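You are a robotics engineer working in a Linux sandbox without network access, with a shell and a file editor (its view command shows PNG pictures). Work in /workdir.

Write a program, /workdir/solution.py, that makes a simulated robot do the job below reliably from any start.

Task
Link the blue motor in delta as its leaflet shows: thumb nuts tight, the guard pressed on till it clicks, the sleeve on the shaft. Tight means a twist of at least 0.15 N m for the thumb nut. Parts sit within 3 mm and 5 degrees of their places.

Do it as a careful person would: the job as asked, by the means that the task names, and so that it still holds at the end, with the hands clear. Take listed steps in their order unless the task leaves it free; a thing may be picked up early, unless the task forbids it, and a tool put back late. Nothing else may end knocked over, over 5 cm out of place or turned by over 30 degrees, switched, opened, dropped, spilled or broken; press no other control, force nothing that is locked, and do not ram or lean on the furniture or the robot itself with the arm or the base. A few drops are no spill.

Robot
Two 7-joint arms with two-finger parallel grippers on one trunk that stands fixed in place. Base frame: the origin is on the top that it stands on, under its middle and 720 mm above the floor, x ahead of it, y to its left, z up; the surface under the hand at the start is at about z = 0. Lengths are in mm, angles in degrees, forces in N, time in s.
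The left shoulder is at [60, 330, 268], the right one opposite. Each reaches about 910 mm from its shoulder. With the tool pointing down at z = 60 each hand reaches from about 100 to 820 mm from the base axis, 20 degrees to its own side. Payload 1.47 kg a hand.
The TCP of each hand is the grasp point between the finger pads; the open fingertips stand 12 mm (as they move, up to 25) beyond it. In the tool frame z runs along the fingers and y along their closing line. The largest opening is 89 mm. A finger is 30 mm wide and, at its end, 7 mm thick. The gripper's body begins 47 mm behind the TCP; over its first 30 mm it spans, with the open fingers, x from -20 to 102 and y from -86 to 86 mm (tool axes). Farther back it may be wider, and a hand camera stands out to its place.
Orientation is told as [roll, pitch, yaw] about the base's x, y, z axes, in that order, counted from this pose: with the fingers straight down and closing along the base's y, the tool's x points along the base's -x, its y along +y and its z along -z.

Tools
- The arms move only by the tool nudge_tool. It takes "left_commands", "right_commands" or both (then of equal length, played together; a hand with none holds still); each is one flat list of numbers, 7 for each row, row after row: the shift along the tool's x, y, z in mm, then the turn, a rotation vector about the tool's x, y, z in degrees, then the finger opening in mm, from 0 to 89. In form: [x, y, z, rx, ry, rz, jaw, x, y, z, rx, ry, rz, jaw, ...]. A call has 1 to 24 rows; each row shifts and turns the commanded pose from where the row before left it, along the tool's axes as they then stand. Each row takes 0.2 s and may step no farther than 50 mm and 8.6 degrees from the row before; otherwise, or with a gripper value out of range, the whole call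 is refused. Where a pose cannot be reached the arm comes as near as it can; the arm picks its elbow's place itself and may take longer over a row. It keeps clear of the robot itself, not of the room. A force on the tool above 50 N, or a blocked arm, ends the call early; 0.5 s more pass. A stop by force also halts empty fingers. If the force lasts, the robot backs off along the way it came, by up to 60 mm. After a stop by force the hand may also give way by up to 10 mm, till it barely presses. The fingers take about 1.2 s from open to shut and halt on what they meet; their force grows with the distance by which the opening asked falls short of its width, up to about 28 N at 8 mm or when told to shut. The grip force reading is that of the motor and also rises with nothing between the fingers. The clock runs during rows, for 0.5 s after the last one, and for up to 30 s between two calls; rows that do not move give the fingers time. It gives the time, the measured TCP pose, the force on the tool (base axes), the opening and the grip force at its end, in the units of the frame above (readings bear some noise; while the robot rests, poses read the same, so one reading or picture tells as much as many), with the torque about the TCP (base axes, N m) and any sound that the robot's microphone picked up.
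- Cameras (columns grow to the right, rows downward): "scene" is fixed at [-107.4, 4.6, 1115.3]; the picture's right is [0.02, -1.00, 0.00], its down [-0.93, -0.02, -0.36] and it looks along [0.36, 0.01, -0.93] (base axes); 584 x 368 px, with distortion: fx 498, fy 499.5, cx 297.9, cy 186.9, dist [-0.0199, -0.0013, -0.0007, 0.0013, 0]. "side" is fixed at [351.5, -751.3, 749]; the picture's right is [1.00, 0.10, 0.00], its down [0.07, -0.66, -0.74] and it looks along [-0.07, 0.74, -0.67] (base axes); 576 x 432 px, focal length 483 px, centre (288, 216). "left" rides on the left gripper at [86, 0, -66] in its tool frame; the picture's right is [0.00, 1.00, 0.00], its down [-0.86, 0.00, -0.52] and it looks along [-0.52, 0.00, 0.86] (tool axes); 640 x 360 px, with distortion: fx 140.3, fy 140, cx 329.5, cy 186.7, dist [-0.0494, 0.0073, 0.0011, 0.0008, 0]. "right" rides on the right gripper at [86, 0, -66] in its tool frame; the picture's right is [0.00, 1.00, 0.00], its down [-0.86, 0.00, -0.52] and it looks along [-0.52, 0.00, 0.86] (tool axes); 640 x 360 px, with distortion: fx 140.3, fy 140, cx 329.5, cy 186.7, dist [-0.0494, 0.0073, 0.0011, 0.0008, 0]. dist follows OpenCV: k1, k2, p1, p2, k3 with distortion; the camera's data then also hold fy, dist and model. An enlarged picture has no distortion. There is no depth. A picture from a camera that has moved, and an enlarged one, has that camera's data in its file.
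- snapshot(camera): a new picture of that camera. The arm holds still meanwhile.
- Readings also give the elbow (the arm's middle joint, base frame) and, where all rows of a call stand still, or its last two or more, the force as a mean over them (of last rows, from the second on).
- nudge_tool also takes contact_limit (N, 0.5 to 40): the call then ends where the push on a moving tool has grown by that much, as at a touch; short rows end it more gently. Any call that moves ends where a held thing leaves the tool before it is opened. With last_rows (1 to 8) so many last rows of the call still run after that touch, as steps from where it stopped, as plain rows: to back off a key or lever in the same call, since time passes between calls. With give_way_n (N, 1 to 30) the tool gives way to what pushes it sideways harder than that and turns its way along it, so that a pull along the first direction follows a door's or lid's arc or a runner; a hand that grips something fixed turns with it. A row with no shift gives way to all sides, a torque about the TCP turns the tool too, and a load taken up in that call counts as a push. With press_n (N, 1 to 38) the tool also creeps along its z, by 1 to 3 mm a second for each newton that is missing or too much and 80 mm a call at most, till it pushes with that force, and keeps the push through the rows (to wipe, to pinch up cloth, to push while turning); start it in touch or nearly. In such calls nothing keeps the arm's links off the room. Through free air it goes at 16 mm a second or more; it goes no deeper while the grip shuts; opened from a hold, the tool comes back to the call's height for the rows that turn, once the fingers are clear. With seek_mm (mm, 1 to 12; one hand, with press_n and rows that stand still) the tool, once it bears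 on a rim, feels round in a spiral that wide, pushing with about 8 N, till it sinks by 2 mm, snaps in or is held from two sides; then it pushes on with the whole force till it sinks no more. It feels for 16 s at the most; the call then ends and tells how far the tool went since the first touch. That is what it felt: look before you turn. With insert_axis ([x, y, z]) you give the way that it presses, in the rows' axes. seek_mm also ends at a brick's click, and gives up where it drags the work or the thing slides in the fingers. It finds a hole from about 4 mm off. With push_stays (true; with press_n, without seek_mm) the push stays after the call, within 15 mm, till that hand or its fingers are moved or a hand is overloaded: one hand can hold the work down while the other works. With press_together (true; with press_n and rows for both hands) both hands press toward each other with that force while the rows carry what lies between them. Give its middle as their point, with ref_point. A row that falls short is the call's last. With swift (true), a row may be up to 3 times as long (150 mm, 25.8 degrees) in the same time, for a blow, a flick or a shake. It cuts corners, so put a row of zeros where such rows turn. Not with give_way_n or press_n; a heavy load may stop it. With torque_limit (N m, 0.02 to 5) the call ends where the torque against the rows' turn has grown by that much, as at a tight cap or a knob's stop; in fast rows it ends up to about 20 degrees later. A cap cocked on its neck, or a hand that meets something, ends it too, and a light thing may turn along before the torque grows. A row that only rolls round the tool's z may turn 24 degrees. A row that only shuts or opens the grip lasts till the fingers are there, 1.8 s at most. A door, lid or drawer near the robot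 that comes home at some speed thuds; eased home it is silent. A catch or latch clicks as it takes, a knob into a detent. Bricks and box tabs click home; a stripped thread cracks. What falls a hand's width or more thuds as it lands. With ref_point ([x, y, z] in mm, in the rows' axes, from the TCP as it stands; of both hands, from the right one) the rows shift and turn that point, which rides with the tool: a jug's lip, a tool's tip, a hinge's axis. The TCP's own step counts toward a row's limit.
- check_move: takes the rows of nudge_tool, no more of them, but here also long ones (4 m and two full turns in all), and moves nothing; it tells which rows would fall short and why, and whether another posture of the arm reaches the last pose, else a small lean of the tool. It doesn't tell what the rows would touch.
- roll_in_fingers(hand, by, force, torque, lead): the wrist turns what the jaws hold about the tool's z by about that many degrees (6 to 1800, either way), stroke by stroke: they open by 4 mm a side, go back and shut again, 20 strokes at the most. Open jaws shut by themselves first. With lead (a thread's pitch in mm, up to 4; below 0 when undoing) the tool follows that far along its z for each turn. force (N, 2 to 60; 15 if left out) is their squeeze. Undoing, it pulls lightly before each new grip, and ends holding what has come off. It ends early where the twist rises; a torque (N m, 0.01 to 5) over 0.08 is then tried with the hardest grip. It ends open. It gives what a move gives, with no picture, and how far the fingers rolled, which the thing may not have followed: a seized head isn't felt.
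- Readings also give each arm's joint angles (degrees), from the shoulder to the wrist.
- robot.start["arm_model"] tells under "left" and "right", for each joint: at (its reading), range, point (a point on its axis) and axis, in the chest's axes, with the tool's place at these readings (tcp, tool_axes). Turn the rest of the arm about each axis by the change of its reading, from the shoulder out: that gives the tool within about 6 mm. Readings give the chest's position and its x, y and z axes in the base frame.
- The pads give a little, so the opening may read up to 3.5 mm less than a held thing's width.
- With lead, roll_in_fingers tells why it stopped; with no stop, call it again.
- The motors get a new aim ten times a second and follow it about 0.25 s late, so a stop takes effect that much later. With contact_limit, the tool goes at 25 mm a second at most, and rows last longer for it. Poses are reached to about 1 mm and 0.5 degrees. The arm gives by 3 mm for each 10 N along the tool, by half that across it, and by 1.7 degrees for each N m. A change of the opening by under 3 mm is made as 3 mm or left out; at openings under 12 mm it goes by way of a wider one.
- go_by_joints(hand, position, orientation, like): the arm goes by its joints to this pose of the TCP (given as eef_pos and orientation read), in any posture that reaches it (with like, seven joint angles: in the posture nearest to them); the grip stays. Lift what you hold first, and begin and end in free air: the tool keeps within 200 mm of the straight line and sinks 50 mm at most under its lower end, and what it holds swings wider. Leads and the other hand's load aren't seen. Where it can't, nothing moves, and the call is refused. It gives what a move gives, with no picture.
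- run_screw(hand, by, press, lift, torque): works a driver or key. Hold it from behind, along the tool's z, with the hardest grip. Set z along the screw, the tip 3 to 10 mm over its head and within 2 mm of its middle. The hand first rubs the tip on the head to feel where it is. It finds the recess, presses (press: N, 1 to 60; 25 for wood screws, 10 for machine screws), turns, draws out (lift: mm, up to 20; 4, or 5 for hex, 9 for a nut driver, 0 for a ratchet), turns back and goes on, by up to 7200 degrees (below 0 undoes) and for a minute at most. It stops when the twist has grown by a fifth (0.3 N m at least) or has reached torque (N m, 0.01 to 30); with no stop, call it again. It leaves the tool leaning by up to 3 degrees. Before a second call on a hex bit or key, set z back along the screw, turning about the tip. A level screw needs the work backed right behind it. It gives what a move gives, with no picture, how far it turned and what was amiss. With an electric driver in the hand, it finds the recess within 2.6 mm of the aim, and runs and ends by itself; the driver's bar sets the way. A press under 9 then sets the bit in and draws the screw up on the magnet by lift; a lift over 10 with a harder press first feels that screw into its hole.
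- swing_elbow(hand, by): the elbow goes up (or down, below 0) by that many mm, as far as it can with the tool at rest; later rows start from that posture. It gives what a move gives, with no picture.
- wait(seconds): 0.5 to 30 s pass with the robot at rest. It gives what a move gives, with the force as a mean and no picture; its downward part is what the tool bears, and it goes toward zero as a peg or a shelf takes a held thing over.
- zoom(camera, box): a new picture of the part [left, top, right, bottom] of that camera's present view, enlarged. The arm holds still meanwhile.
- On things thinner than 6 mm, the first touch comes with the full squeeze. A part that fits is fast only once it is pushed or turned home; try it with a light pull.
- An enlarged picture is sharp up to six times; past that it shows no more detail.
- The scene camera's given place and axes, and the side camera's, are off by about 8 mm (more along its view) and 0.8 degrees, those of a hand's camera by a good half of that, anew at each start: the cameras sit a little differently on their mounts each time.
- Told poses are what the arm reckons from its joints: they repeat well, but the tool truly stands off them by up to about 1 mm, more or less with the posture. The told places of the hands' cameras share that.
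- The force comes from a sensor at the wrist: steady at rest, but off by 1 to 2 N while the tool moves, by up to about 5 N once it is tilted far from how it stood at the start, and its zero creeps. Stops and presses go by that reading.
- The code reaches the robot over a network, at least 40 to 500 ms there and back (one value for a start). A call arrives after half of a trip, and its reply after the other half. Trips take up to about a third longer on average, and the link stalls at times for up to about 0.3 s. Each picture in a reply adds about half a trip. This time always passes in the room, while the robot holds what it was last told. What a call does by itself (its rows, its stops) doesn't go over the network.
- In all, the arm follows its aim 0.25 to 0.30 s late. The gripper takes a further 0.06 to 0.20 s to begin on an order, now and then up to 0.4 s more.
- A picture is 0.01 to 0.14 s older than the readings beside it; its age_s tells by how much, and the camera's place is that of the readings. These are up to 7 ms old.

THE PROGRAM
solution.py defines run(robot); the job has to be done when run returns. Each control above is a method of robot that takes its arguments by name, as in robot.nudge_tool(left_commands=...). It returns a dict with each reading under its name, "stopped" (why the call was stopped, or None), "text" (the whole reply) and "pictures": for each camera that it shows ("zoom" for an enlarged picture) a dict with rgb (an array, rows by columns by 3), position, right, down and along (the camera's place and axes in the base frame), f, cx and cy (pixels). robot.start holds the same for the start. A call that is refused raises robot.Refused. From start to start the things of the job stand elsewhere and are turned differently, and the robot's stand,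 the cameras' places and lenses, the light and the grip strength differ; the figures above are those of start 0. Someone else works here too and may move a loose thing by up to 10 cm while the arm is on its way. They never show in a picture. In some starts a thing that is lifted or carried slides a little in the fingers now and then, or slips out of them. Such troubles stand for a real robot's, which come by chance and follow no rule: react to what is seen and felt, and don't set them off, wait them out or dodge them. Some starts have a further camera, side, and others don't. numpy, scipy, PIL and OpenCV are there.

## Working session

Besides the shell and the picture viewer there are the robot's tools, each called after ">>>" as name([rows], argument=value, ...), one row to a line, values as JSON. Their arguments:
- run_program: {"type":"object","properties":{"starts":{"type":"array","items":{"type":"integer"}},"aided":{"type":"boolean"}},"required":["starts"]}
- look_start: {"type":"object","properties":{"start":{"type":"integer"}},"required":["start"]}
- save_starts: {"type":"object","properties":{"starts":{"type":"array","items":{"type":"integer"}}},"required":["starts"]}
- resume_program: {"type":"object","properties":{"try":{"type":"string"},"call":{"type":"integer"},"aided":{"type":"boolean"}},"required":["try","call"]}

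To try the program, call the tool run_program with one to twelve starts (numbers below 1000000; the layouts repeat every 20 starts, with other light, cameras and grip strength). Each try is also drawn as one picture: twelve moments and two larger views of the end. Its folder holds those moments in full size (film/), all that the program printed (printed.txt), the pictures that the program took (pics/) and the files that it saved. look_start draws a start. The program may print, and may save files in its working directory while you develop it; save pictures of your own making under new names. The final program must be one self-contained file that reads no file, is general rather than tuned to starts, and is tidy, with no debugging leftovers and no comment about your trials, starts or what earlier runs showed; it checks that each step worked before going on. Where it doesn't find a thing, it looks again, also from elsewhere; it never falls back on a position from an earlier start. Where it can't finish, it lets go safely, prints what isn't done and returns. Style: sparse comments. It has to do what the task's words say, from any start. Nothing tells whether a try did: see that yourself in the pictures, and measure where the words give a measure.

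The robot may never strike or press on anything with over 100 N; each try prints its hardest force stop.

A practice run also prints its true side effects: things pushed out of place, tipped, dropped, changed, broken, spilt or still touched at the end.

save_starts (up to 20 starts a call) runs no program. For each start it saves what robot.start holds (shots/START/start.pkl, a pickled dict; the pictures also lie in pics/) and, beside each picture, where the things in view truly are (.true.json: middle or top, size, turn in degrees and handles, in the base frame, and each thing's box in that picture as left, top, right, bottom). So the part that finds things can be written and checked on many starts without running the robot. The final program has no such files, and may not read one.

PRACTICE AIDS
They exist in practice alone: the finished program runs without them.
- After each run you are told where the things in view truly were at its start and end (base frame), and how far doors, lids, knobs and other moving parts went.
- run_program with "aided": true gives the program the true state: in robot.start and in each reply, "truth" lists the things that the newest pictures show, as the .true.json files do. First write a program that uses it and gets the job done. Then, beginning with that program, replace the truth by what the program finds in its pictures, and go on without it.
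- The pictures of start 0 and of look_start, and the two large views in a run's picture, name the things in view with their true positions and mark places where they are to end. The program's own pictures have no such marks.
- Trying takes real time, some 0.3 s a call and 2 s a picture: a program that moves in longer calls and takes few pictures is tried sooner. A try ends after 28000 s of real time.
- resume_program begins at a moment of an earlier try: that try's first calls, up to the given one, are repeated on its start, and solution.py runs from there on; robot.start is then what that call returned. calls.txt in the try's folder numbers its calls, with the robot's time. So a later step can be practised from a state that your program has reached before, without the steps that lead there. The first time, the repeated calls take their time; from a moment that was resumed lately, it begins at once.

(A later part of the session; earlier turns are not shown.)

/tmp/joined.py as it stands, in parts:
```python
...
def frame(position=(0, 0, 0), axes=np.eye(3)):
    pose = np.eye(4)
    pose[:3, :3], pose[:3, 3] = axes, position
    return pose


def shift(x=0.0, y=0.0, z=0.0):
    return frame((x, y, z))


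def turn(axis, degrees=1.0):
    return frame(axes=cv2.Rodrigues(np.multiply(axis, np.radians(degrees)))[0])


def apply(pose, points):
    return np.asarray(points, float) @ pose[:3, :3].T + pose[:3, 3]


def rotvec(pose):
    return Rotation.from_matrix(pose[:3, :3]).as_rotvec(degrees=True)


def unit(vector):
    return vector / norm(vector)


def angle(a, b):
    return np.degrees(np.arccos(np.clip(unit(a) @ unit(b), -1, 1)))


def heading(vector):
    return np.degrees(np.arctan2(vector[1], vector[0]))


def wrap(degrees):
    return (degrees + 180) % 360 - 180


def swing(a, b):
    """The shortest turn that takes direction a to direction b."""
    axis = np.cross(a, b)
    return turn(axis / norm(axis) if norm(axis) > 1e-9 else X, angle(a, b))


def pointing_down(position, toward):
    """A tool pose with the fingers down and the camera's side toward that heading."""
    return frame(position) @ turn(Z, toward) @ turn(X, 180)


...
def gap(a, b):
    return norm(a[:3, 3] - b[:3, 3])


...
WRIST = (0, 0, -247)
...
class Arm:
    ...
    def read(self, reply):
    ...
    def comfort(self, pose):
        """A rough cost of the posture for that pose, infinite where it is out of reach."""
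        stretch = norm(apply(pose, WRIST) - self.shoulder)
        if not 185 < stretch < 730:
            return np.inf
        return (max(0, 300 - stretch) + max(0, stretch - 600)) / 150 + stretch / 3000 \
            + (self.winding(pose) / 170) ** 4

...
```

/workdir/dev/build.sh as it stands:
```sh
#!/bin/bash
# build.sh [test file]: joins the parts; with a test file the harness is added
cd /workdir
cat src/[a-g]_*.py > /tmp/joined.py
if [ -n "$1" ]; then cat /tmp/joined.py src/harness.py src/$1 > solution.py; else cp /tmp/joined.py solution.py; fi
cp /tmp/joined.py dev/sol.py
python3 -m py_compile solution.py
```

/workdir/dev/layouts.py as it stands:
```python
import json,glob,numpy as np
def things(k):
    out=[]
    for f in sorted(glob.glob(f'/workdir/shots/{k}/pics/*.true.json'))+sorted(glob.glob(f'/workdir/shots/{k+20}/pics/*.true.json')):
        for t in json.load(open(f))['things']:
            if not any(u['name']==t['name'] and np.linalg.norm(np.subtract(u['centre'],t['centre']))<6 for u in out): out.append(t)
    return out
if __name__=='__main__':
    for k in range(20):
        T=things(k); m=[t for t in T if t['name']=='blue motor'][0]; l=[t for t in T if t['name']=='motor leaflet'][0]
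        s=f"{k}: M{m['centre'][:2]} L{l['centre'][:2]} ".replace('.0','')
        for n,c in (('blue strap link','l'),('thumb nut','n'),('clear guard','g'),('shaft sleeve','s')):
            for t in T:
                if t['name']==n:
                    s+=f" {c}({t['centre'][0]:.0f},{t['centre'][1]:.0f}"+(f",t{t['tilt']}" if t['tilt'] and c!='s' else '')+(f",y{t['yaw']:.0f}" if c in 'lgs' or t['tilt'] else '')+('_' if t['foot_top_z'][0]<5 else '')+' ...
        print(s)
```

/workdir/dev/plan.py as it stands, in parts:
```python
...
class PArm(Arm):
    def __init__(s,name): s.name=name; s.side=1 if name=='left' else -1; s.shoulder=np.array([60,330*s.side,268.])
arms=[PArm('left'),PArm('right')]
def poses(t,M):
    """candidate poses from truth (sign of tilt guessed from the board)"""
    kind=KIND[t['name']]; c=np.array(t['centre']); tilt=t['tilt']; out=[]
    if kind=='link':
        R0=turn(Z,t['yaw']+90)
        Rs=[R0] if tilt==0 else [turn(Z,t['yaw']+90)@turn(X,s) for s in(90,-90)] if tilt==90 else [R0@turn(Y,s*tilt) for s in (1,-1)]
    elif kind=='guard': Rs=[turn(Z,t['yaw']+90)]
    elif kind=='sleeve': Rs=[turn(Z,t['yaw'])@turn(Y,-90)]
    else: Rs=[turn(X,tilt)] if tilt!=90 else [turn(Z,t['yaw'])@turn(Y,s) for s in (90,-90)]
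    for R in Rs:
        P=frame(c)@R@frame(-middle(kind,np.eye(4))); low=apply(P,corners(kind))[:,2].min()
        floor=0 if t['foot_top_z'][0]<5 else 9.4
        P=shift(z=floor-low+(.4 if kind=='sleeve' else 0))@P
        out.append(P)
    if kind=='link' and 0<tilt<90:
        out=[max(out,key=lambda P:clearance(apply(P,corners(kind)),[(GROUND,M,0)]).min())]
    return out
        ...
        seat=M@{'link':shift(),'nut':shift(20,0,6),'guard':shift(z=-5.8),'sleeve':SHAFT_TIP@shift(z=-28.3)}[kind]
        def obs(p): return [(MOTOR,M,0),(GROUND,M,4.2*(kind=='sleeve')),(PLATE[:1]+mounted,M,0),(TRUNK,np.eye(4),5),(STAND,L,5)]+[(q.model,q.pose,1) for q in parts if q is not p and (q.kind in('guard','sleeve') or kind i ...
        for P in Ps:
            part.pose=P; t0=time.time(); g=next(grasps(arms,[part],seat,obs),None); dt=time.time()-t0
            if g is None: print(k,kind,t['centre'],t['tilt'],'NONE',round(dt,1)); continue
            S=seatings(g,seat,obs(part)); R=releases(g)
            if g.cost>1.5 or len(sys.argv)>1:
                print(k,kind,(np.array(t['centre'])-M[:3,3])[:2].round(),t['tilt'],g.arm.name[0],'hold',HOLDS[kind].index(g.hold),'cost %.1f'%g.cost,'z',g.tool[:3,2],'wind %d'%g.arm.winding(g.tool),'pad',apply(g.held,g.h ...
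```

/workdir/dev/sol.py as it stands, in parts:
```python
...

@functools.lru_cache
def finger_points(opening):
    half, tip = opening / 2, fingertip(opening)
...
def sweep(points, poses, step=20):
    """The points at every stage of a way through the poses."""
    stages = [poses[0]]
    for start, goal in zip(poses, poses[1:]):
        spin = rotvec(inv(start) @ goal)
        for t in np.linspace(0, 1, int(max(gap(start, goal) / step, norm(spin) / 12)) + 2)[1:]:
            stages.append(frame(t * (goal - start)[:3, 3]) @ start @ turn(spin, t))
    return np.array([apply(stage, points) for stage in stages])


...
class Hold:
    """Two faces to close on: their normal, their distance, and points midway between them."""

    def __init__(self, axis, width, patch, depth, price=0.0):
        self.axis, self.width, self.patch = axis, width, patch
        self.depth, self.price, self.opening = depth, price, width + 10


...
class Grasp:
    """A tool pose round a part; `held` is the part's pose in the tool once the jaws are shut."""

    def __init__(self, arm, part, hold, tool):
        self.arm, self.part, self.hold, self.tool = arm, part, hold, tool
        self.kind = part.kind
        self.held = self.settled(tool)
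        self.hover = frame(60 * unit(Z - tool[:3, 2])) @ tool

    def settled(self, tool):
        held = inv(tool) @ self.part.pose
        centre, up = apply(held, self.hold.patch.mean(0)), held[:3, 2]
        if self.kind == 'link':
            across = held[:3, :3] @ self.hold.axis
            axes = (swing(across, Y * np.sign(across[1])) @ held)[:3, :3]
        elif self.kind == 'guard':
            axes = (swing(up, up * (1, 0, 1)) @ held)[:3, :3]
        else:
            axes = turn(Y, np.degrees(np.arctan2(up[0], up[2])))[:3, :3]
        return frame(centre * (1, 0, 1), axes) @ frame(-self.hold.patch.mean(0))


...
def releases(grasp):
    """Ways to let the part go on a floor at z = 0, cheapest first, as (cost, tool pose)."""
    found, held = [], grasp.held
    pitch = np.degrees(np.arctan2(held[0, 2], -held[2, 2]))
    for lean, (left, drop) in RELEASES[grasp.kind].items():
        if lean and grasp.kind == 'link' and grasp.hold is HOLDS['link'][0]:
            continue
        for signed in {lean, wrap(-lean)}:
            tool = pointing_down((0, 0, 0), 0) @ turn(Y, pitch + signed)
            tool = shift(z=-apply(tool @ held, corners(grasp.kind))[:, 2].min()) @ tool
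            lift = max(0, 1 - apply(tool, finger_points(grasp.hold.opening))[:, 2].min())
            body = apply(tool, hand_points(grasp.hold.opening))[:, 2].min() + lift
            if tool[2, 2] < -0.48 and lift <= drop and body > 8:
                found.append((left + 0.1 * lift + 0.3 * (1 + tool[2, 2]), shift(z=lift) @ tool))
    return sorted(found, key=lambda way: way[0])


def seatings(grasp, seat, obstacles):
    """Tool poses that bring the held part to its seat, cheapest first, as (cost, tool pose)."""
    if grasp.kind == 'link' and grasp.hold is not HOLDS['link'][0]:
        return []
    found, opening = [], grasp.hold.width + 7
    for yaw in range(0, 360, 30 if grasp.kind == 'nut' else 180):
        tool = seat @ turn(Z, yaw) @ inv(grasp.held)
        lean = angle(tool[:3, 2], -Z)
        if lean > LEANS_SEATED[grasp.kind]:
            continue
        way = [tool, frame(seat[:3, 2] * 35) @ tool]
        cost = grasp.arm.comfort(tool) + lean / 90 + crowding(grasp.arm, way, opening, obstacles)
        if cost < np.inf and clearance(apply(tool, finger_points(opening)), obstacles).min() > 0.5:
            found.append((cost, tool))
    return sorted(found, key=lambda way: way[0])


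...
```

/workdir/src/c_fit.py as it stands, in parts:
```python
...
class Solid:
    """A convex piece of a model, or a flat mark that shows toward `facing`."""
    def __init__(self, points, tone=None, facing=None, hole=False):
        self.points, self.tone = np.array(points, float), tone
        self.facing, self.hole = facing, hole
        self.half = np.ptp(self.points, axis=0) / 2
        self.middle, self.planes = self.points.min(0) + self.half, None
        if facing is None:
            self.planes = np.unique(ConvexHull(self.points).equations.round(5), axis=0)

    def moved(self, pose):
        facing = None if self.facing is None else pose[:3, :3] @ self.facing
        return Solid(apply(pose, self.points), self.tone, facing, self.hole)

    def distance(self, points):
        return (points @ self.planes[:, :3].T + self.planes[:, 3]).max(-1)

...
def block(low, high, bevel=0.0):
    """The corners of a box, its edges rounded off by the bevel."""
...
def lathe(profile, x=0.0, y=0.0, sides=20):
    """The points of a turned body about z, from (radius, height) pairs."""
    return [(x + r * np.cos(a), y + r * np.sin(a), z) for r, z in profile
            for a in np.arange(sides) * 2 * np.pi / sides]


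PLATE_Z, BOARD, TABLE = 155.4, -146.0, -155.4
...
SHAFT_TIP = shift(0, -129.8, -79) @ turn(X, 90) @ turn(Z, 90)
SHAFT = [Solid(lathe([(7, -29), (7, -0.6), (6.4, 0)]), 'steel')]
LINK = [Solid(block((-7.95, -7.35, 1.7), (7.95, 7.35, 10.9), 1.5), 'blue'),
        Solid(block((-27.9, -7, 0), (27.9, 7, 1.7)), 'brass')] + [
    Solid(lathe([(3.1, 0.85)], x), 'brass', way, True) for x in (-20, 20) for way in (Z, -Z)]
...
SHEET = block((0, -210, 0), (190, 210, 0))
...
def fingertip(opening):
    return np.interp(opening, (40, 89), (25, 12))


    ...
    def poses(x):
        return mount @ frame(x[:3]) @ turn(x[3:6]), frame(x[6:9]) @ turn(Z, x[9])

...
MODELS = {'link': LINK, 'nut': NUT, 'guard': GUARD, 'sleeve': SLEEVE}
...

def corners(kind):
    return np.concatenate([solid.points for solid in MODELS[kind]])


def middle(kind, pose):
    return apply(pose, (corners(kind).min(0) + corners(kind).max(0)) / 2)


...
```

View /tmp/a.png

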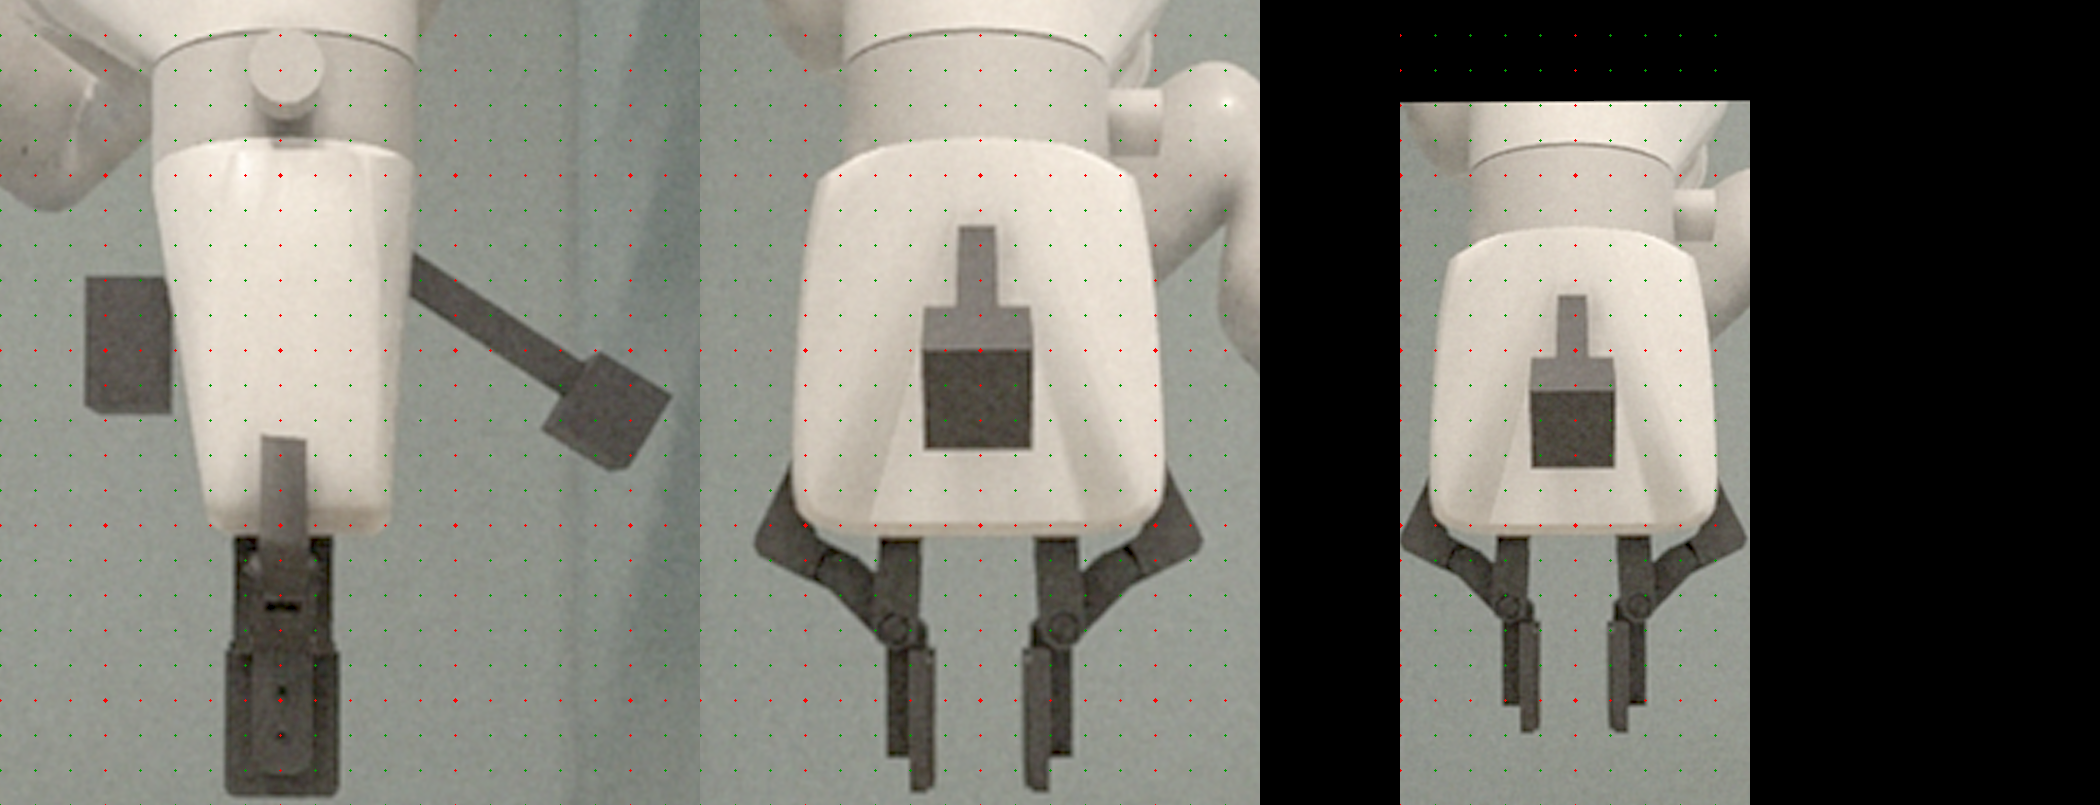

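View /tmp/b.png

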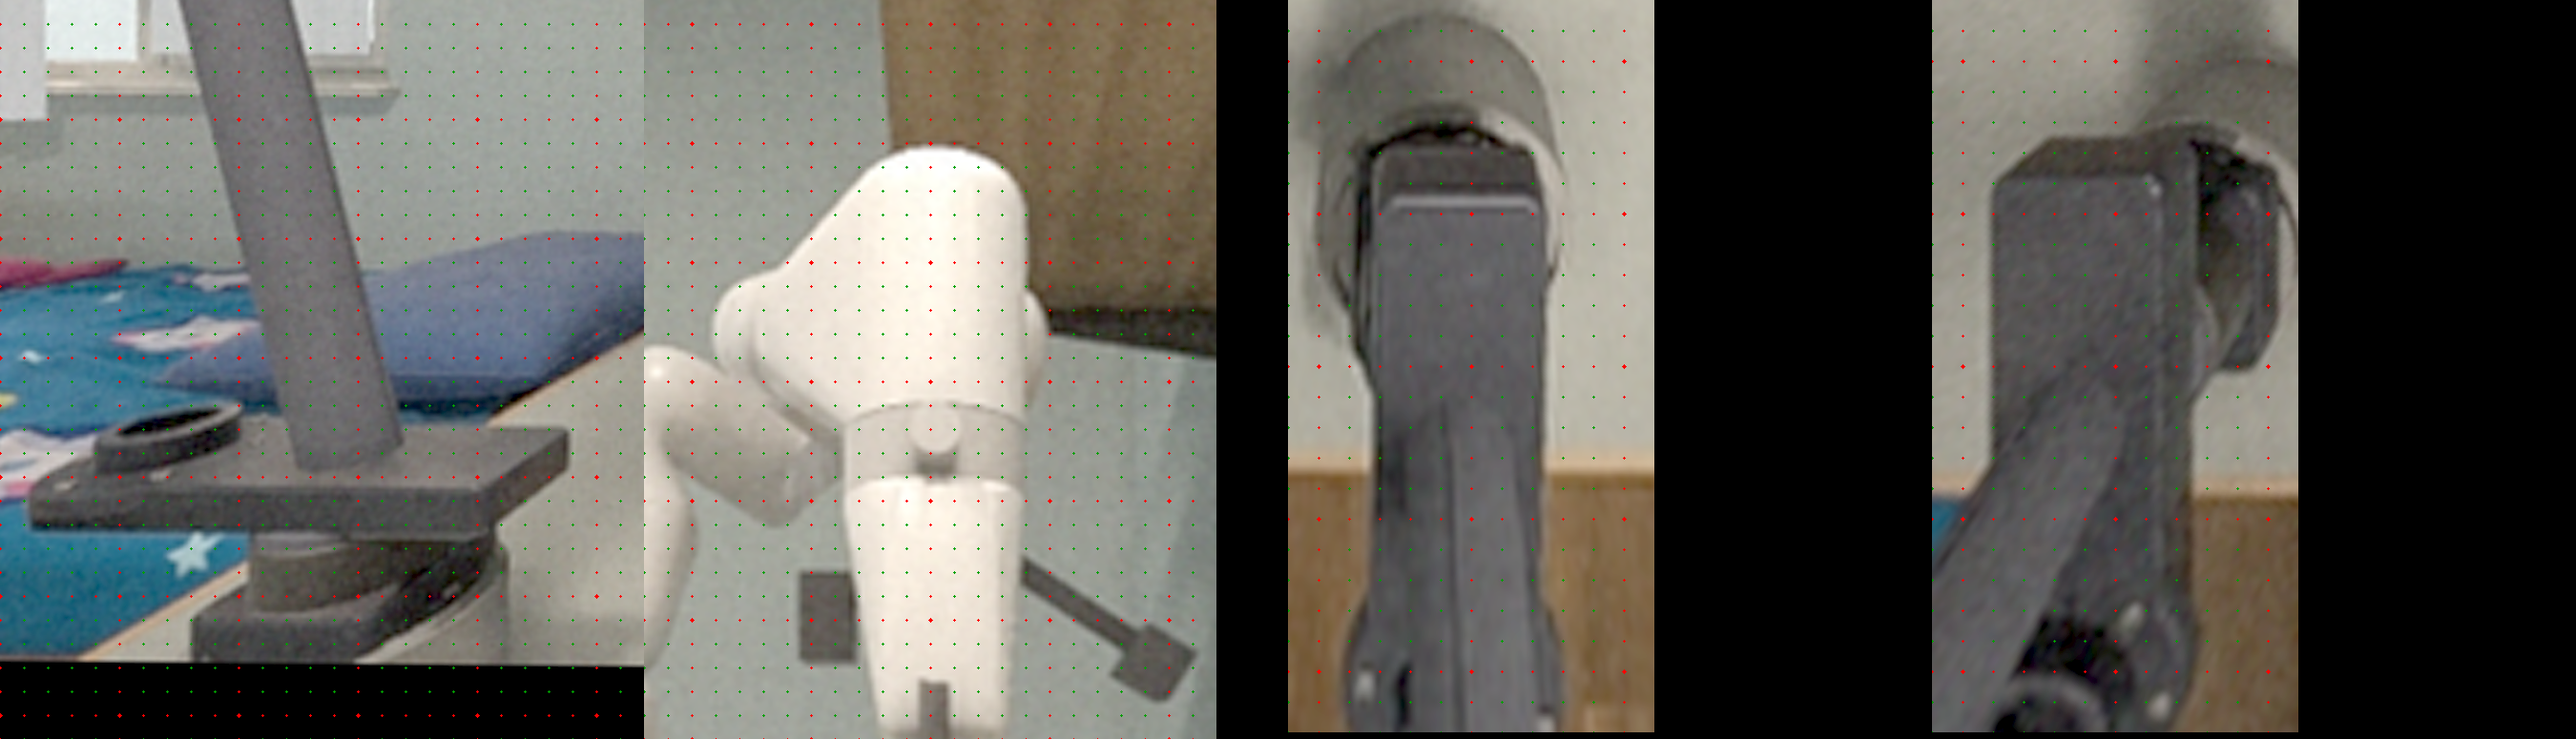

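```bash
cd /workdir && cat > src/e_room.py <<'E'
# ---------------------------------------------------------------- room for the hand

MOTOR = [Solid(apply(turn(X, -90), lathe([(20, -100), (50, -91), (66, -74), (69, -60), (69, 100),
                                          (55, 112), (20, 116)], y=79, sides=16))),
         Solid(block((-48, -65, -60), (48, 65, -4))),
         Solid(block((-69, -62, BOARD), (69, 62, BOARD + 16))),
         SHAFT[0].moved(SHAFT_TIP)]
GROUND = [Solid(block((-125, -380, TABLE - 20), (135, 360, BOARD))),
          Solid(block((-900, -1200, TABLE - 300), (900, 1200, TABLE)))]
TRUNK = [Solid(lathe([(64, 0), (64, 16), (46, 150), (46, 220)], 60, y, 12)) for y in (-330, 330)]
TRUNK += [Solid(lathe([(46, 0), (46, 87)], sides=12)), Solid(block((-130, -25, 87), (72, 25, 107))),
          Solid(lathe([(22, 107)], -3, sides=8) + lathe([(22, 700)], -145, sides=8))]
STAND = [Solid(np.r_[SHEET, SHEET * (1, 1, 0)])]
WALL = [Solid(np.r_[SHEET, SHEET * (1, 1, 0)] * (1, 4, 1))]


def lattice(*axes):
    return np.array(list(itertools.product(*axes)), float)


@functools.lru_cache
def finger_points(opening):
    half, tip = opening / 2, fingertip(opening)
    points = np.r_[lattice((-13, -6.5, 0, 6.5, 13), (half, half + 7), [tip]),
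                   lattice((-15, 15), (half, half + 7), tip - np.array([2, 9, 16, 26])),
                   lattice((-9, 0, 9), [half + 14], tip - np.array([9, 20]))]
    return np.r_[points, points * (1, -1, 1)]


@functools.lru_cache
def hand_points(opening):
    """Points on the finger links, the gripper's body, its boxes and the wrist."""
    half, tip, knuckle = opening / 2, fingertip(opening), 54 + 0.36 * opening
    parts = [lattice((-15, 15), [half + 7], [tip - 38]), lattice((-13, 13), [half + 18], [tip - 45]),
             lattice((-9, 9), [half + 32], [tip - 60]), lattice((-7, 7), [knuckle], (-43, -50)),
             lattice((-55, -40), (0, 16), (-82, -100, -120))]
    parts += [lattice([x], (0, 12), [z]) for x, z in
              ((75, -77), (95, -66), (103, -76), (111, -87), (91, -99), (60, -102))]
    for z in (-48, -65, -82, -100, -125, -150):
        back, front, side = (np.interp(z, (-150, -48), ends)
                             for ends in ((-36, -20), (37, 30), (47, 53)))
        parts.append([(x, y, z) for x, y in ((back, 0), (back, 18), (back, 36), (-15, side),
                                             (0, side), (15, side), (front - 5, 42), (front, 30),
                                             (front, 15), (front, 0))])
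    points = np.concatenate(parts)
    wrist = lathe([(52, -165), (44, -200), (44, -250), (40, -295)], sides=12)
    return np.unique(np.r_[points, points * (1, -1, 1), wrist], axis=0)


def sweep(points, poses, step=20):
    """The points at every stage of a way through the poses."""
    stages = [poses[0]]
    for start, goal in zip(poses, poses[1:]):
        spin = rotvec(inv(start) @ goal)
        for t in np.linspace(0, 1, int(max(gap(start, goal) / step, norm(spin) / 12)) + 2)[1:]:
            stages.append(frame(t * (goal - start)[:3, 3]) @ start @ turn(spin, t))
    return np.array([apply(stage, points) for stage in stages])


class Room:
    """What the hand has to keep clear of, from (solids, pose, margin) triples."""

    def __init__(self, obstacles):
        self.planes, bounds = [], []
        for solids, pose, margin in obstacles:
            for solid in solids:
                if solid.planes is not None:
                    self.planes.append(solid.planes @ inv(pose) - (0, 0, 0, margin))
                    points = apply(pose, solid.points)
                    bounds.append((points.min(0) - margin, points.max(0) + margin))
        self.low, self.high = np.array(bounds).transpose(1, 0, 2)

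    def clearance(self, points, most=20.0):
        flat = points.reshape(-1, 3)
        room, low, high = np.full(len(flat), float(most)), self.low - most, self.high + most
        for k in np.flatnonzero(((low < flat.max(0)) & (high > flat.min(0))).all(1)):
            near, planes = ((flat > low[k]) & (flat < high[k])).all(1), self.planes[k]
            room[near] = np.minimum(room[near], (flat[near] @ planes[:, :3].T + planes[:, 3]).max(1))
        return room.reshape(points.shape[:-1])

    def crowding(self, points):
        """The cost of how near each set of hand points comes to things."""
        room = self.clearance(points).min(-1)
        return np.where(room < 4, np.inf, np.maximum(0, 16 - room) ** 2 / 100)

    def strain(self, arm, tool):
        """The cost of the arm's posture, infinite if its forearm would be in the way."""
        wrist, z = apply(tool, WRIST), tool[:3, 2]
        back = (arm.shoulder - wrist) * (1, 1, 0)
        joint = wrist + 76 * unit(back - z * (back @ z) + 1e-3 * Z)
        forearm = joint + np.outer((0, 0.2, 0.4), arm.shoulder + 250 * Z - joint)
        return arm.comfort(tool) if self.clearance(forearm, 70).min() > 60 else np.inf

    def passage(self, way, opening):
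        """The cost of taking the hand along that way."""
        if self.clearance(sweep(finger_points(opening), way, 8), 3).min() < 0.3:
            return np.inf
        return self.crowding(sweep(hand_points(opening), way)).max()


# ---------------------------------------------------------------- ways to hold a part

class Hold:
    """Two faces to close on: their normal, their distance, and points midway between them."""

    def __init__(self, axis, width, patch, depth, price=0.0, seats=True, avoid=()):
        self.axis, self.width, self.patch, self.depth = axis, width, patch, depth
        self.price, self.seats, self.avoid = price, seats, avoid
        self.opening = round(width + 10)


def across(yaw):
    return apply(turn(Z, yaw), Y)


def round_holds(width, low, high, depth):
    patch = lattice([0], [0], np.linspace(low, high, 9))
    return [Hold(across(yaw), width, patch, depth) for yaw in range(0, 180, 15)]


FACE = lattice(np.linspace(-6, 6, 5), [0], np.linspace(4, 9.5, 4))
HOLDS = {
    'link': [Hold(Y, 14.8, FACE, 4.2)]
    + [Hold(across(yaw), width, apply(turn(Z, yaw), FACE), 3.7, price, False, LINK[1:2])
       for yaw, width, price in ((90, 16, 0), (20, 18.5, 1), (45, 20.5, 1), (70, 19, 1),
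                                 (-20, 18.5, 1), (-45, 20.5, 1), (-70, 19, 1))]
    + [Hold(X, 56, lattice([0], np.linspace(-6, 6, 9), [0.85]), 5, 1, False)],
    'nut': round_holds(20.5, 12, 22, 6)
    + [Hold(Z, 23, np.array(lathe([(5, 11.5)], sides=8)), 6, 0.3, False)],
    'sleeve': round_holds(21.8, 16, 30, 5),
    'guard': round_holds(25.7, 47, 56, 10.5)}
# The angles from upright at which a part may be let go: the work left then, and the longest drop.
RELEASES = {'link': {0: (1, 5), 20: (1.4, 4), 40: (1.9, 3), 90: (4, 2)},
            'nut': {0: (1, 2), 90: (3.5, 8), 180: (7, 1)},
            'sleeve': {90: (1, 2), 0: (3, 1), 180: (3, 1)},
            'guard': {0: (1, 2)}}
STEEPEST = {'link': 37, 'nut': 42, 'sleeve': 27, 'guard': 8}
SYMMETRY = {'link': 180, 'nut': 30, 'sleeve': 15, 'guard': 180}


class Part:
    def __init__(self, kind, pose):
        self.kind, self.model, self.failures = kind, MODELS[kind], 0
        self.put(pose)

    def put(self, pose):
        if self.kind in ('nut', 'sleeve'):
            pose = pose @ turn(Z, heading(pose[2, :2]))
        self.pose, self.centre = pose, middle(self.kind, pose)
        self.tilt = angle(pose[:3, 2], Z)


class Grasp:
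    """A tool pose round a part; `held` is the part's pose in the tool once the jaws are shut."""

    def __init__(self, arm, part, hold, tool):
        self.arm, self.part, self.kind, self.hold, self.tool = arm, part, part.kind, hold, tool
        self.hover = frame(60 * unit(Z - tool[:3, 2])) @ tool
        self.found = inv(tool) @ part.pose
        axis, centre = self.found[:3, :3] @ hold.axis, apply(self.found, hold.patch.mean(0))
        self.held = frame(centre * (1, 0, 1)) @ swing(axis, Y * np.sign(axis[1])) \
            @ frame(-centre) @ self.found


def hand_axes(part, hold):
    """Ways to turn the tool to the hold, each as (cost, axes before the lean, lean)."""
    true = part.pose[:3, :3] @ hold.axis
    if abs(true[2]) > (0.6 if part.kind == 'link' or part.tilt < 45 else 0.3):
        return
    for skew in (0, -10, 10, -20, 20) if part.kind != 'guard' else (0,):
        y = apply(turn(unit(np.cross(true, Z)), skew), true)
        z = unit(y * y[2] - Z)
        axes = np.c_[np.cross(y, z), y, z]
        square = heading(-part.pose[:3, 2] @ axes[:, ::-2])
        leans = [0, -12, 12, -24, 24, -35, 35, -45, 45, -52, 52, -58, 58]
        for lean, way in itertools.product(leans + [square] * bool(2 < abs(square) < 55), (1, -1)):
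            cost = hold.price + (skew / 10) ** 2 + abs(y[2]) + abs(lean) / 45
            yield cost, axes * (way, way, 1), lean * way


def place_pads(part, hold, axes, room):
    """The tool pose with these axes that covers the hold best, and its cost."""
    tip, centre = fingertip(hold.width), apply(part.pose, hold.patch.mean(0))
    hand = hand_points(hold.opening) @ axes.T
    if room.clearance(centre - (tip - hold.depth) * axes[:, 2] + hand, 0).min() < -9:
        return None, np.inf
    offsets = lattice((0, -4, 4, -8, 8, -12, 12), [0], tip - hold.depth + np.arange(-1.5, 4, 1.5))
    origins = (centre - offsets @ axes.T)[:, None]
    patch = (apply(part.pose, hold.patch) - origins) @ axes
    cover = np.clip(np.minimum(14.5 - np.abs(patch[..., 0]), tip - patch[..., 2]) / 2.5, 0, 1).mean(1)
    pads = origins + np.r_[finger_points(hold.opening), finger_points(hold.width + 2)] @ axes.T
    spare = room.clearance(pads, 3).min(1)
    for solid in hold.avoid:
        spare = np.minimum(spare, solid.distance(apply(inv(part.pose), pads)).min(1) + 0.3)
    costs = 3 * (1 - cover) + 0.25 * np.maximum(0, 2.4 - spare) + 0.02 * np.abs(offsets[:, 0]) \
        + 0.05 * np.abs(offsets[:, 2] - tip + hold.depth)
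    costs[(spare < 0.9) | (cover < 0.45)] = np.inf
    left = costs < np.inf
    if left.any():
        costs[left] += room.crowding(origins[left] + hand)
    return frame(origins[costs.argmin(), 0], axes), costs.min()


def releases(grasp):
    """Ways to let the part go on a floor at z = 0, cheapest first, as (cost, tool pose)."""
    down = pointing_down((0, 0, 0), 0)
    axes = (down @ grasp.held)[:3, :3]
    aside = Y if grasp.kind == 'link' else unit((axes[2] + 0.2 * axes[0]) * (1, 1, 0) + 1e-6 * X)
    found = []
    for tilt, (left, drop) in RELEASES[grasp.kind].items():
        for signed in np.radians(sorted({tilt, wrap(-tilt)})):
            tool = swing(axes @ (Z * np.cos(signed) + aside * np.sin(signed)), Z) @ down
            tool = shift(z=-apply(tool @ grasp.held, corners(grasp.kind))[:, 2].min()) @ tool
            lift = max(0, 1 - apply(tool, finger_points(grasp.hold.opening))[:, 2].min())
            body = apply(tool, hand_points(grasp.hold.opening))[:, 2].min() + lift
            if tool[2, 2] < -0.48 and lift <= drop and body > 8:
                found.append((left + 0.15 * lift + 0.3 * (1 + tool[2, 2]), shift(z=lift) @ tool))
    return sorted(found, key=lambda way: way[0])


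def seatings(grasp, seat, room):
    """Tool poses that bring the held part to its seat, cheapest first, as (cost, tool pose)."""
    found = []
    for yaw in range(0, 360 * grasp.hold.seats, SYMMETRY[grasp.kind]):
        tool = seat @ turn(Z, yaw) @ inv(grasp.held)
        lean = angle(tool[:3, 2], -Z)
        if lean < STEEPEST[grasp.kind]:
            way = [tool, frame(30 * seat[:3, 2]) @ tool]
            cost = room.strain(grasp.arm, tool) + lean / 90 + 3 * abs(tool[2, 1]) \
                + room.passage(way, round(grasp.hold.width + 6)) / 2
            found += [(cost, tool)] * bool(cost < np.inf)
    return sorted(found, key=lambda way: way[0])


def grasps(arms, parts, seat, room_for):
    """All workable grasps of these parts, cheapest first; each is worked out only in its turn."""
    queue, count = [], itertools.count()

    def later(cost, step, *arguments):
        if cost < np.inf:
            heapq.heappush(queue, (cost, next(count), step, arguments))

    def turn_hand(cost, part):
        room = room_for(part)
        for hold in HOLDS[part.kind]:
            for extra, axes, lean in hand_axes(part, hold):
                later(cost + extra, set_pads, part, hold, axes, lean, room)

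    def set_pads(cost, part, hold, axes, lean, room):
        tool, extra = place_pads(part, hold, axes @ turn(Y, lean)[:3, :3], room)
        for arm in arms * bool(extra < np.inf):
            later(cost + extra + room.strain(arm, tool) + 0.3 * arm.parked, foresee,
                  Grasp(arm, part, hold, tool), room)

    def foresee(cost, grasp, room):
        way = [grasp.tool, grasp.hover, shift(z=100) @ grasp.hover]
        cost += room.passage(way, grasp.hold.opening) / 2
        if cost < np.inf:
            ways = seatings(grasp, seat, room) + [(left + 2, 0) for left, _ in releases(grasp)]
            later(cost + min((way[0] for way in ways), default=np.inf), None, grasp)

    for rank, part in enumerate(parts):
        later(0.5 * rank + 2 * part.failures, turn_hand, part)
    while queue:
        cost, _, step, arguments = heapq.heappop(queue)
        if step:
            step(cost, *arguments)
        else:
            yield cost, arguments[0]


E
python3 - <<'E'
s=open('/workdir/src/c_fit.py').read()
s=s.replace('''        self.half = np.ptp(self.points, axis=0) / 2
        self.middle, self.planes = self.points.min(0) + self.half, None
''','''        self.planes = None
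''')
s=s.replace('''def corners(kind):''','''@functools.lru_cache
def corners(kind):''')
open('/workdir/src/c_fit.py','w').write(s)
s=open('/workdir/dev/plan.py').read()
s=s.replace("s.name=name; s.side","s.parked=False; s.name=name; s.side")
s=s.replace("def obs(p): return [","def obs(p): return Room([").replace("kind in('link','nut'))]","kind in('link','nut'))])")
s=s.replace("(TRUNK,np.eye(4),5),(STAND,L,5)","(TRUNK,np.eye(4),3),(STAND,L,4)")
s=s.replace("part.pose=P; t0=time.time(); g=next(grasps(arms,[part],seat,obs),None)","part.put(P); t0=time.time(); cost,g=next(grasps(arms,[part],seat,obs),(0,None))")
s=s.replace("g.cost>1.5 or len(sys.argv)>1","cost>1.6 or len(sys.argv)==2").replace("g.cost","cost")
s=s.replace("'z',g.tool[:3,2],","'z',g.tool[:3,2],'skew %d'%(90-abs(90-angle(g.found[:3,:3]@g.hold.axis,Y))),'room %.0f'%obs(part).clearance(apply(g.tool,hand_points(g.hold.opening))).min(),")
open('/workdir/dev/plan.py','w').write(s)
E
dev/build.sh t_geo.py; cd dev; export OMP_NUM_THREADS=1 OPENBLAS_NUM_THREADS=1; time (python3 plan.py 0 1 2 3 4 5 6 7 8 9 >/tmp/p1 2>&1 & python3 plan.py 10 11 12 13 14 15 16 17 18 19 >/tmp/p2 2>&1; wait); cat /tmp/p1 /tmp/p2
```

```text
0 link [-117.  -78.] 0 l hold 1 cost 4.1 z [ 0.  0. -1.] skew 0 room 13 wind -99 pad [-4.  21.3] seat [] rel [1.0, 1.4] 0.5s
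1 link [-111.  -10.] 0 r hold 0 cost 2.1 z [ 0.17 -0.12 -0.98] skew 0 room 13 wind 84 pad [-0.  22.3] seat [0.3] rel [1.0, 2.0] 0.1s
2 link [ 20. 318.] 0 l hold 0 cost 1.8 z [ 0.  0. -1.] skew 0 room 8 wind 3 pad [ 0.  19.3] seat [0.2] rel [1.0] 0.1s
2 nut [ 228. -249.] 90 r hold 12 cost 6.2 z [ 0.  0. -1.] skew 0 room 14 wind -41 pad [-4.  17.5] seat [] rel [3.5] 0.4s
2 nut [ 228. -249.] 90 r hold 0 cost 2.3 z [ 0.47  0.63 -0.62] skew 0 room 13 wind 49 pad [-8. 19.] seat [0.6] rel [1.3, 3.6] 0.2s
3 link [-116.  121.] 0 r hold 0 cost 2.7 z [-0.04 -0.4  -0.91] skew 0 room 15 wind 14 pad [ 8.  22.3] seat [0.5] rel [1.0, 1.9] 0.3s
3 link [-107.   30.] 0 l hold 1 cost 4.4 z [ 0.2   0.06 -0.98] skew 0 room 18 wind -105 pad [ 4.  21.3] seat [] rel [1.0, 1.4] 0.3s
3 nut [   1. -437.] 90 r hold 0 cost 2.5 z [-0.3  -0.73 -0.62] skew 0 room 13 wind -96 pad [-8. 19.] seat [0.6] rel [1.3, 3.6] 0.3s
3 nut [   1. -437.] 90 r hold 0 cost 2.2 z [ 0.3   0.73 -0.62] skew 0 room 20 wind 89 pad [-8. 19.] seat [0.6] rel [1.3, 3.6] 0.3s
Traceback (most recent call last):
  File "/workdir/dev/plan.py", line 32, in <module>
    M,L,items=layout(k); parts=[Part(kind,P[0]) for kind,P,t in items]
              ~~~~~~^^^
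  File "/workdir/dev/plan.py", line 27, in layout
    return M,L,[(KIND[t['name']],poses(t,M),t) for t in T if t['name'] in KIND]
                                 ~~~~~^^^^^
  File "/workdir/dev/plan.py", line 22, in poses
    out=[max(out,key=lambda P:clearance(apply(P,corners(kind)),[(GROUND,M,0)]).min())]
         ~~~^^^^^^^^^^^^^^^^^^^^^^^^^^^^^^^^^^^^^^^^^^^^^^^^^^^^^^^^^^^^^^^^^^^^^^^^^
  File "/workdir/dev/plan.py", line 22, in <lambda>
    out=[max(out,key=lambda P:clearance(apply(P,corners(kind)),[(GROUND,M,0)]).min())]
                              ^^^^^^^^^
NameError: name 'clearance' is not defined
10 link [-111.  101.] 0 r hold 1 cost 4.4 z [ 0.2  -0.05 -0.98] skew 0 room 20 wind 86 pad [ 4.  21.3] seat [] rel [1.0, 1.4] 0.3s
10 nut [ 155. -400.] 90 r hold 0 cost 5.6 z [ 0. -0. -1.] skew 0 room 20 wind 54 pad [ 0. 19.] seat [] rel [3.5] 0.6s
10 nut [ 155. -400.] 90 r hold 0 cost 2.1 z [ 0.56  0.56 -0.62] skew 0 room 20 wind 56 pad [-8. 19.] seat [0.6] rel [1.3, 3.6] 0.2s
Traceback (most recent call last):
  File "/workdir/dev/plan.py", line 32, in <module>
    M,L,items=layout(k); parts=[Part(kind,P[0]) for kind,P,t in items]
              ~~~~~~^^^
  File "/workdir/dev/plan.py", line 27, in layout
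    return M,L,[(KIND[t['name']],poses(t,M),t) for t in T if t['name'] in KIND]
                                 ~~~~~^^^^^
  File "/workdir/dev/plan.py", line 22, in poses
    out=[max(out,key=lambda P:clearance(apply(P,corners(kind)),[(GROUND,M,0)]).min())]
         ~~~^^^^^^^^^^^^^^^^^^^^^^^^^^^^^^^^^^^^^^^^^^^^^^^^^^^^^^^^^^^^^^^^^^^^^^^^^
  File "/workdir/dev/plan.py", line 22, in <lambda>
    out=[max(out,key=lambda P:clearance(apply(P,corners(kind)),[(GROUND,M,0)]).min())]
                              ^^^^^^^^^
NameError: name 'clearance' is not defined
real	0m7.681s
user	0m10.491s
sys	0m0.084s
```

```bash
cd /workdir/dev && sed -i 's/key=lambda P:clearance(apply(P,corners(kind)),\[(GROUND,M,0)\]).min()/key=lambda P:Room([(GROUND[:1],M,0)]).clearance(apply(P,lattice(np.linspace(-28,28,15),(-7,0,7),[0]))).min()/; s/\[R0@turn(Y,s\*tilt) for s in (1,-1)\]/[R0@turn(a,s*tilt) for s in (1,-1) for a in (X,Y)]/' plan.py; export OMP_NUM_THREADS=1 OPENBLAS_NUM_THREADS=1; time (python3 plan.py 4 5 6 7 8 9 11 12 >/tmp/p1 2>&1 & python3 plan.py 13 14 15 16 17 18 19 >/tmp/p2 2>&1; wait); cat /tmp/p1 /tmp/p2
```

```text
4 link [-109.  -49.] 0 l hold 0 cost 2.1 z [ 0.17  0.12 -0.98] skew 0 room 12 wind -69 pad [ 8.  20.8] seat [0.3] rel [1.0, 2.0] 0.1s
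4 link [-130.   79.] 28 r hold 2 cost 6.0 z [ 0.17  0.2  -0.97] skew 0 room 11 wind 4 pad [-4.  19.8] seat [] rel [1.5] 0.7s
5 link [ 35. 172.] 0 r hold 0 cost 1.7 z [ 0.  0. -1.] skew 0 room 10 wind 5 pad [-8.  20.8] seat [0.1] rel [1.0, 1.8] 0.1s
5 sleeve [ -57. -273.] 90 l hold 0 cost 2.7 z [ 0.01  0.21 -0.98] skew 0 room 9 wind -13 pad [ 4.  21.5] seat [0.3] rel [1.0] 0.2s
6 link [-120.  109.] 0 r hold 0 cost 4.1 z [ 0.16 -0.06 -0.98] skew 9 room 5 wind -10 pad [ 4.  20.8] seat [0.1] rel [1.0, 1.8] 0.4s
6 link [-50. 366.] 16 r hold 0 cost 2.1 z [ 0.  0. -1.] skew 0 room 20 wind 37 pad [ 0.  22.3] seat [0.3] rel [1.1] 0.2s
6 sleeve [ -57. -273.] 90 l hold 0 cost 2.5 z [ 0.    0.21 -0.98] skew 0 room 10 wind -12 pad [ 4.  21.5] seat [0.3] rel [1.0] 0.1s
7 link [-131.   32.] 16 r hold 0 cost 1.6 z [ 0.  0. -1.] skew 0 room 19 wind 73 pad [-0.  22.3] seat [0.4] rel [1.1] 0.1s
7 link [-133.  113.] 90 r hold 1 cost 6.1 z [ 0.  0. -1.] skew 0 room 20 wind 99 pad [-12.   19.8] seat [] rel [2.0, 4.0] 0.2s
7 link [-133.  113.] 90 r hold 8 cost 8.1 z [ 0.  0. -1.] skew 0 room 20 wind 100 pad [-4.  14.3] seat [] rel [4.0] 0.2s
8 nut [  35. -409.] 90 r hold 0 cost 3.5 z [-0.78  0.12 -0.62] skew 0 room 13 wind -172 pad [-8. 19.] seat [0.6] rel [1.3, 3.6] 0.4s
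8 nut [  35. -409.] 90 r hold 0 cost 6.0 z [-0.21  0.03 -0.98] skew 0 room 20 wind 7 pad [-0.  20.5] seat [] rel [3.5] 0.7s
8 nut [ -12. -405.] 90 r hold 0 cost 3.3 z [-0.79  0.03 -0.62] skew 0 room 13 wind -163 pad [-8. 19.] seat [0.6] rel [1.3, 3.6] 0.4s
8 nut [ -12. -405.] 90 r hold 0 cost 6.3 z [ 0.  0. -1.] skew 0 room 20 wind 18 pad [ 0. 19.] seat [] rel [3.5] 0.6s
9 link [-124.   63.] 0 r hold 4 cost 5.3 z [ 0.  0. -1.] skew 0 room 11 wind 68 pad [ 4.  21.3] seat [] rel [1.0, 1.6] 0.3s
9 sleeve [ -57. -273.] 90 l hold 0 cost 2.7 z [ 0.01  0.21 -0.98] skew 0 room 9 wind -13 pad [ 4.  21.5] seat [0.3] rel [1.0] 0.2s
9 nut [166.  94.] 90 l hold 12 cost 7.4 z [ 0.21 -0.02 -0.98] skew 0 room 15 wind 33 pad [ 4.  20.5] seat [] rel [3.5] 0.2s
9 nut [166.  94.] 90 l hold 12 cost 7.4 z [ 0.21 -0.02 -0.98] skew 0 room 15 wind 33 pad [ 4.  20.5] seat [] rel [3.5] 0.2s
11 link [-134.  113.] 20 r hold 0 cost 2.1 z [ 0.25 -0.11 -0.96] skew 10 room 20 wind 40 pad [-0.  20.8] seat [0.2] rel [1.0] 0.2s
11 link [-47. 160.] 0 r hold 0 cost 1.8 z [ 0.09 -0.19 -0.98] skew 0 room 17 wind 49 pad [ 4.  22.3] seat [0.3] rel [1.0, 1.9] 0.1s
12 link [-117.  -36.] 0 l hold 1 cost 4.4 z [ 0.2   0.05 -0.98] skew 0 room 20 wind -102 pad [ 4.  21.3] seat [] rel [1.0, 1.4] 0.4s
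13 link [-113.  105.] 0 r hold 1 cost 4.5 z [ 0.21  0.01 -0.98] skew 0 room 19 wind 102 pad [ 4.  21.3] seat [] rel [1.0, 1.4] 0.3s
13 link [-69. 297.] 0 r hold 0 cost 2.6 z [-0.05  0.2  -0.98] skew 0 room 20 wind 23 pad [-4.  22.3] seat [0.3] rel [1.0, 1.9] 0.3s
13 nut [-153. -179.] 90 l hold 0 cost 6.2 z [-0.02  0.21 -0.98] skew 0 room 12 wind 0 pad [ 0.  20.5] seat [] rel [3.5] 0.5s
13 nut [-153. -179.] 90 l hold 0 cost 6.0 z [-0.02  0.21 -0.98] skew 0 room 16 wind 0 pad [ 0.  20.5] seat [] rel [3.5] 0.5s
14 link [  8. 147.] 0 r hold 1 cost 5.7 z [ 0.15 -0.38 -0.91] skew 0 room 16 wind 68 pad [ 8.  22.8] seat [] rel [1.0, 1.4] 0.4s
14 nut [158.  38.] 90 l hold 12 cost 8.9 z [-0.2  -0.06 -0.98] skew 0 room 13 wind -115 pad [-8. 22.] seat [] rel [3.5] 0.2s
14 nut [158.  38.] 90 l hold 12 cost 8.9 z [-0.2  -0.06 -0.98] skew 0 room 13 wind -115 pad [-8. 22.] seat [] rel [3.5] 0.2s
15 link [-147.  118.] 90 r hold 1 cost 7.3 z [ 0. -0. -1.] skew 0 room 20 wind -55 pad [ 4.  19.8] seat [] rel [4.0] 0.4s
15 link [-147.  118.] 90 r hold 1 cost 6.0 z [ 0.2   0.06 -0.98] skew 0 room 20 wind -56 pad [ 4.  22.8] seat [] rel [2.0, 4.0] 0.4s
15 nut [ 165. -216.] 90 r hold 12 cost 7.3 z [ 0.  0. -1.] skew 0 room 20 wind 153 pad [-8. 19.] seat [] rel [3.5] 0.3s
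15 nut [ 165. -216.] 90 r hold 12 cost 7.3 z [-0. -0. -1.] skew 0 room 20 wind 153 pad [-8. 19.] seat [] rel [3.5] 0.3s
15 nut [-171.  -66.] 180 l hold 1 cost 9.6 z [-0.22 -0.82 -0.53] skew 0 room 15 wind -33 pad [-12.  22.] seat [] rel [4.5, 7.1] 1.3s
16 link [-109.   71.] 0 r hold 3 cost 6.0 z [ 0.18 -0.1  -0.98] skew 0 room 18 wind 73 pad [ 4.  22.8] seat [] rel [1.0, 1.5] 0.3s
16 nut [ 166. -368.] 90 r hold 0 cost 5.1 z [-0.02 -0.8  -0.61] skew 9 room 11 wind -101 pad [-12.  19.] seat [0.6] rel [3.6] 0.6s
16 nut [ 166. -368.] 90 r hold 0 cost 2.3 z [ 0.12  0.78 -0.62] skew 0 room 19 wind 87 pad [-8. 19.] seat [0.6] rel [1.3, 3.6] 0.3s
17 link [-140.   78.] 16 r hold 1 cost 5.9 z [-0.25 -0.41 -0.88] skew 0 room 15 wind -57 pad [ 8.  22.8] seat [] rel [1.0, 1.4] 0.4s
17 sleeve [ -57. -273.] 90 l hold 0 cost 1.8 z [ 0.  0. -1.] skew 0 room 17 wind -13 pad [-0.  21.5] seat [0.7] rel [1.0] 0.1s
18 nut [  63. -428.] 180 r hold 0 cost 9.5 z [ 0.   -0.85 -0.53] skew 0 room 15 wind -77 pad [-12.  22.] seat [] rel [4.5, 7.1] 1.2s
real	0m18.331s
user	0m36.147s
sys	0m0.084s
```

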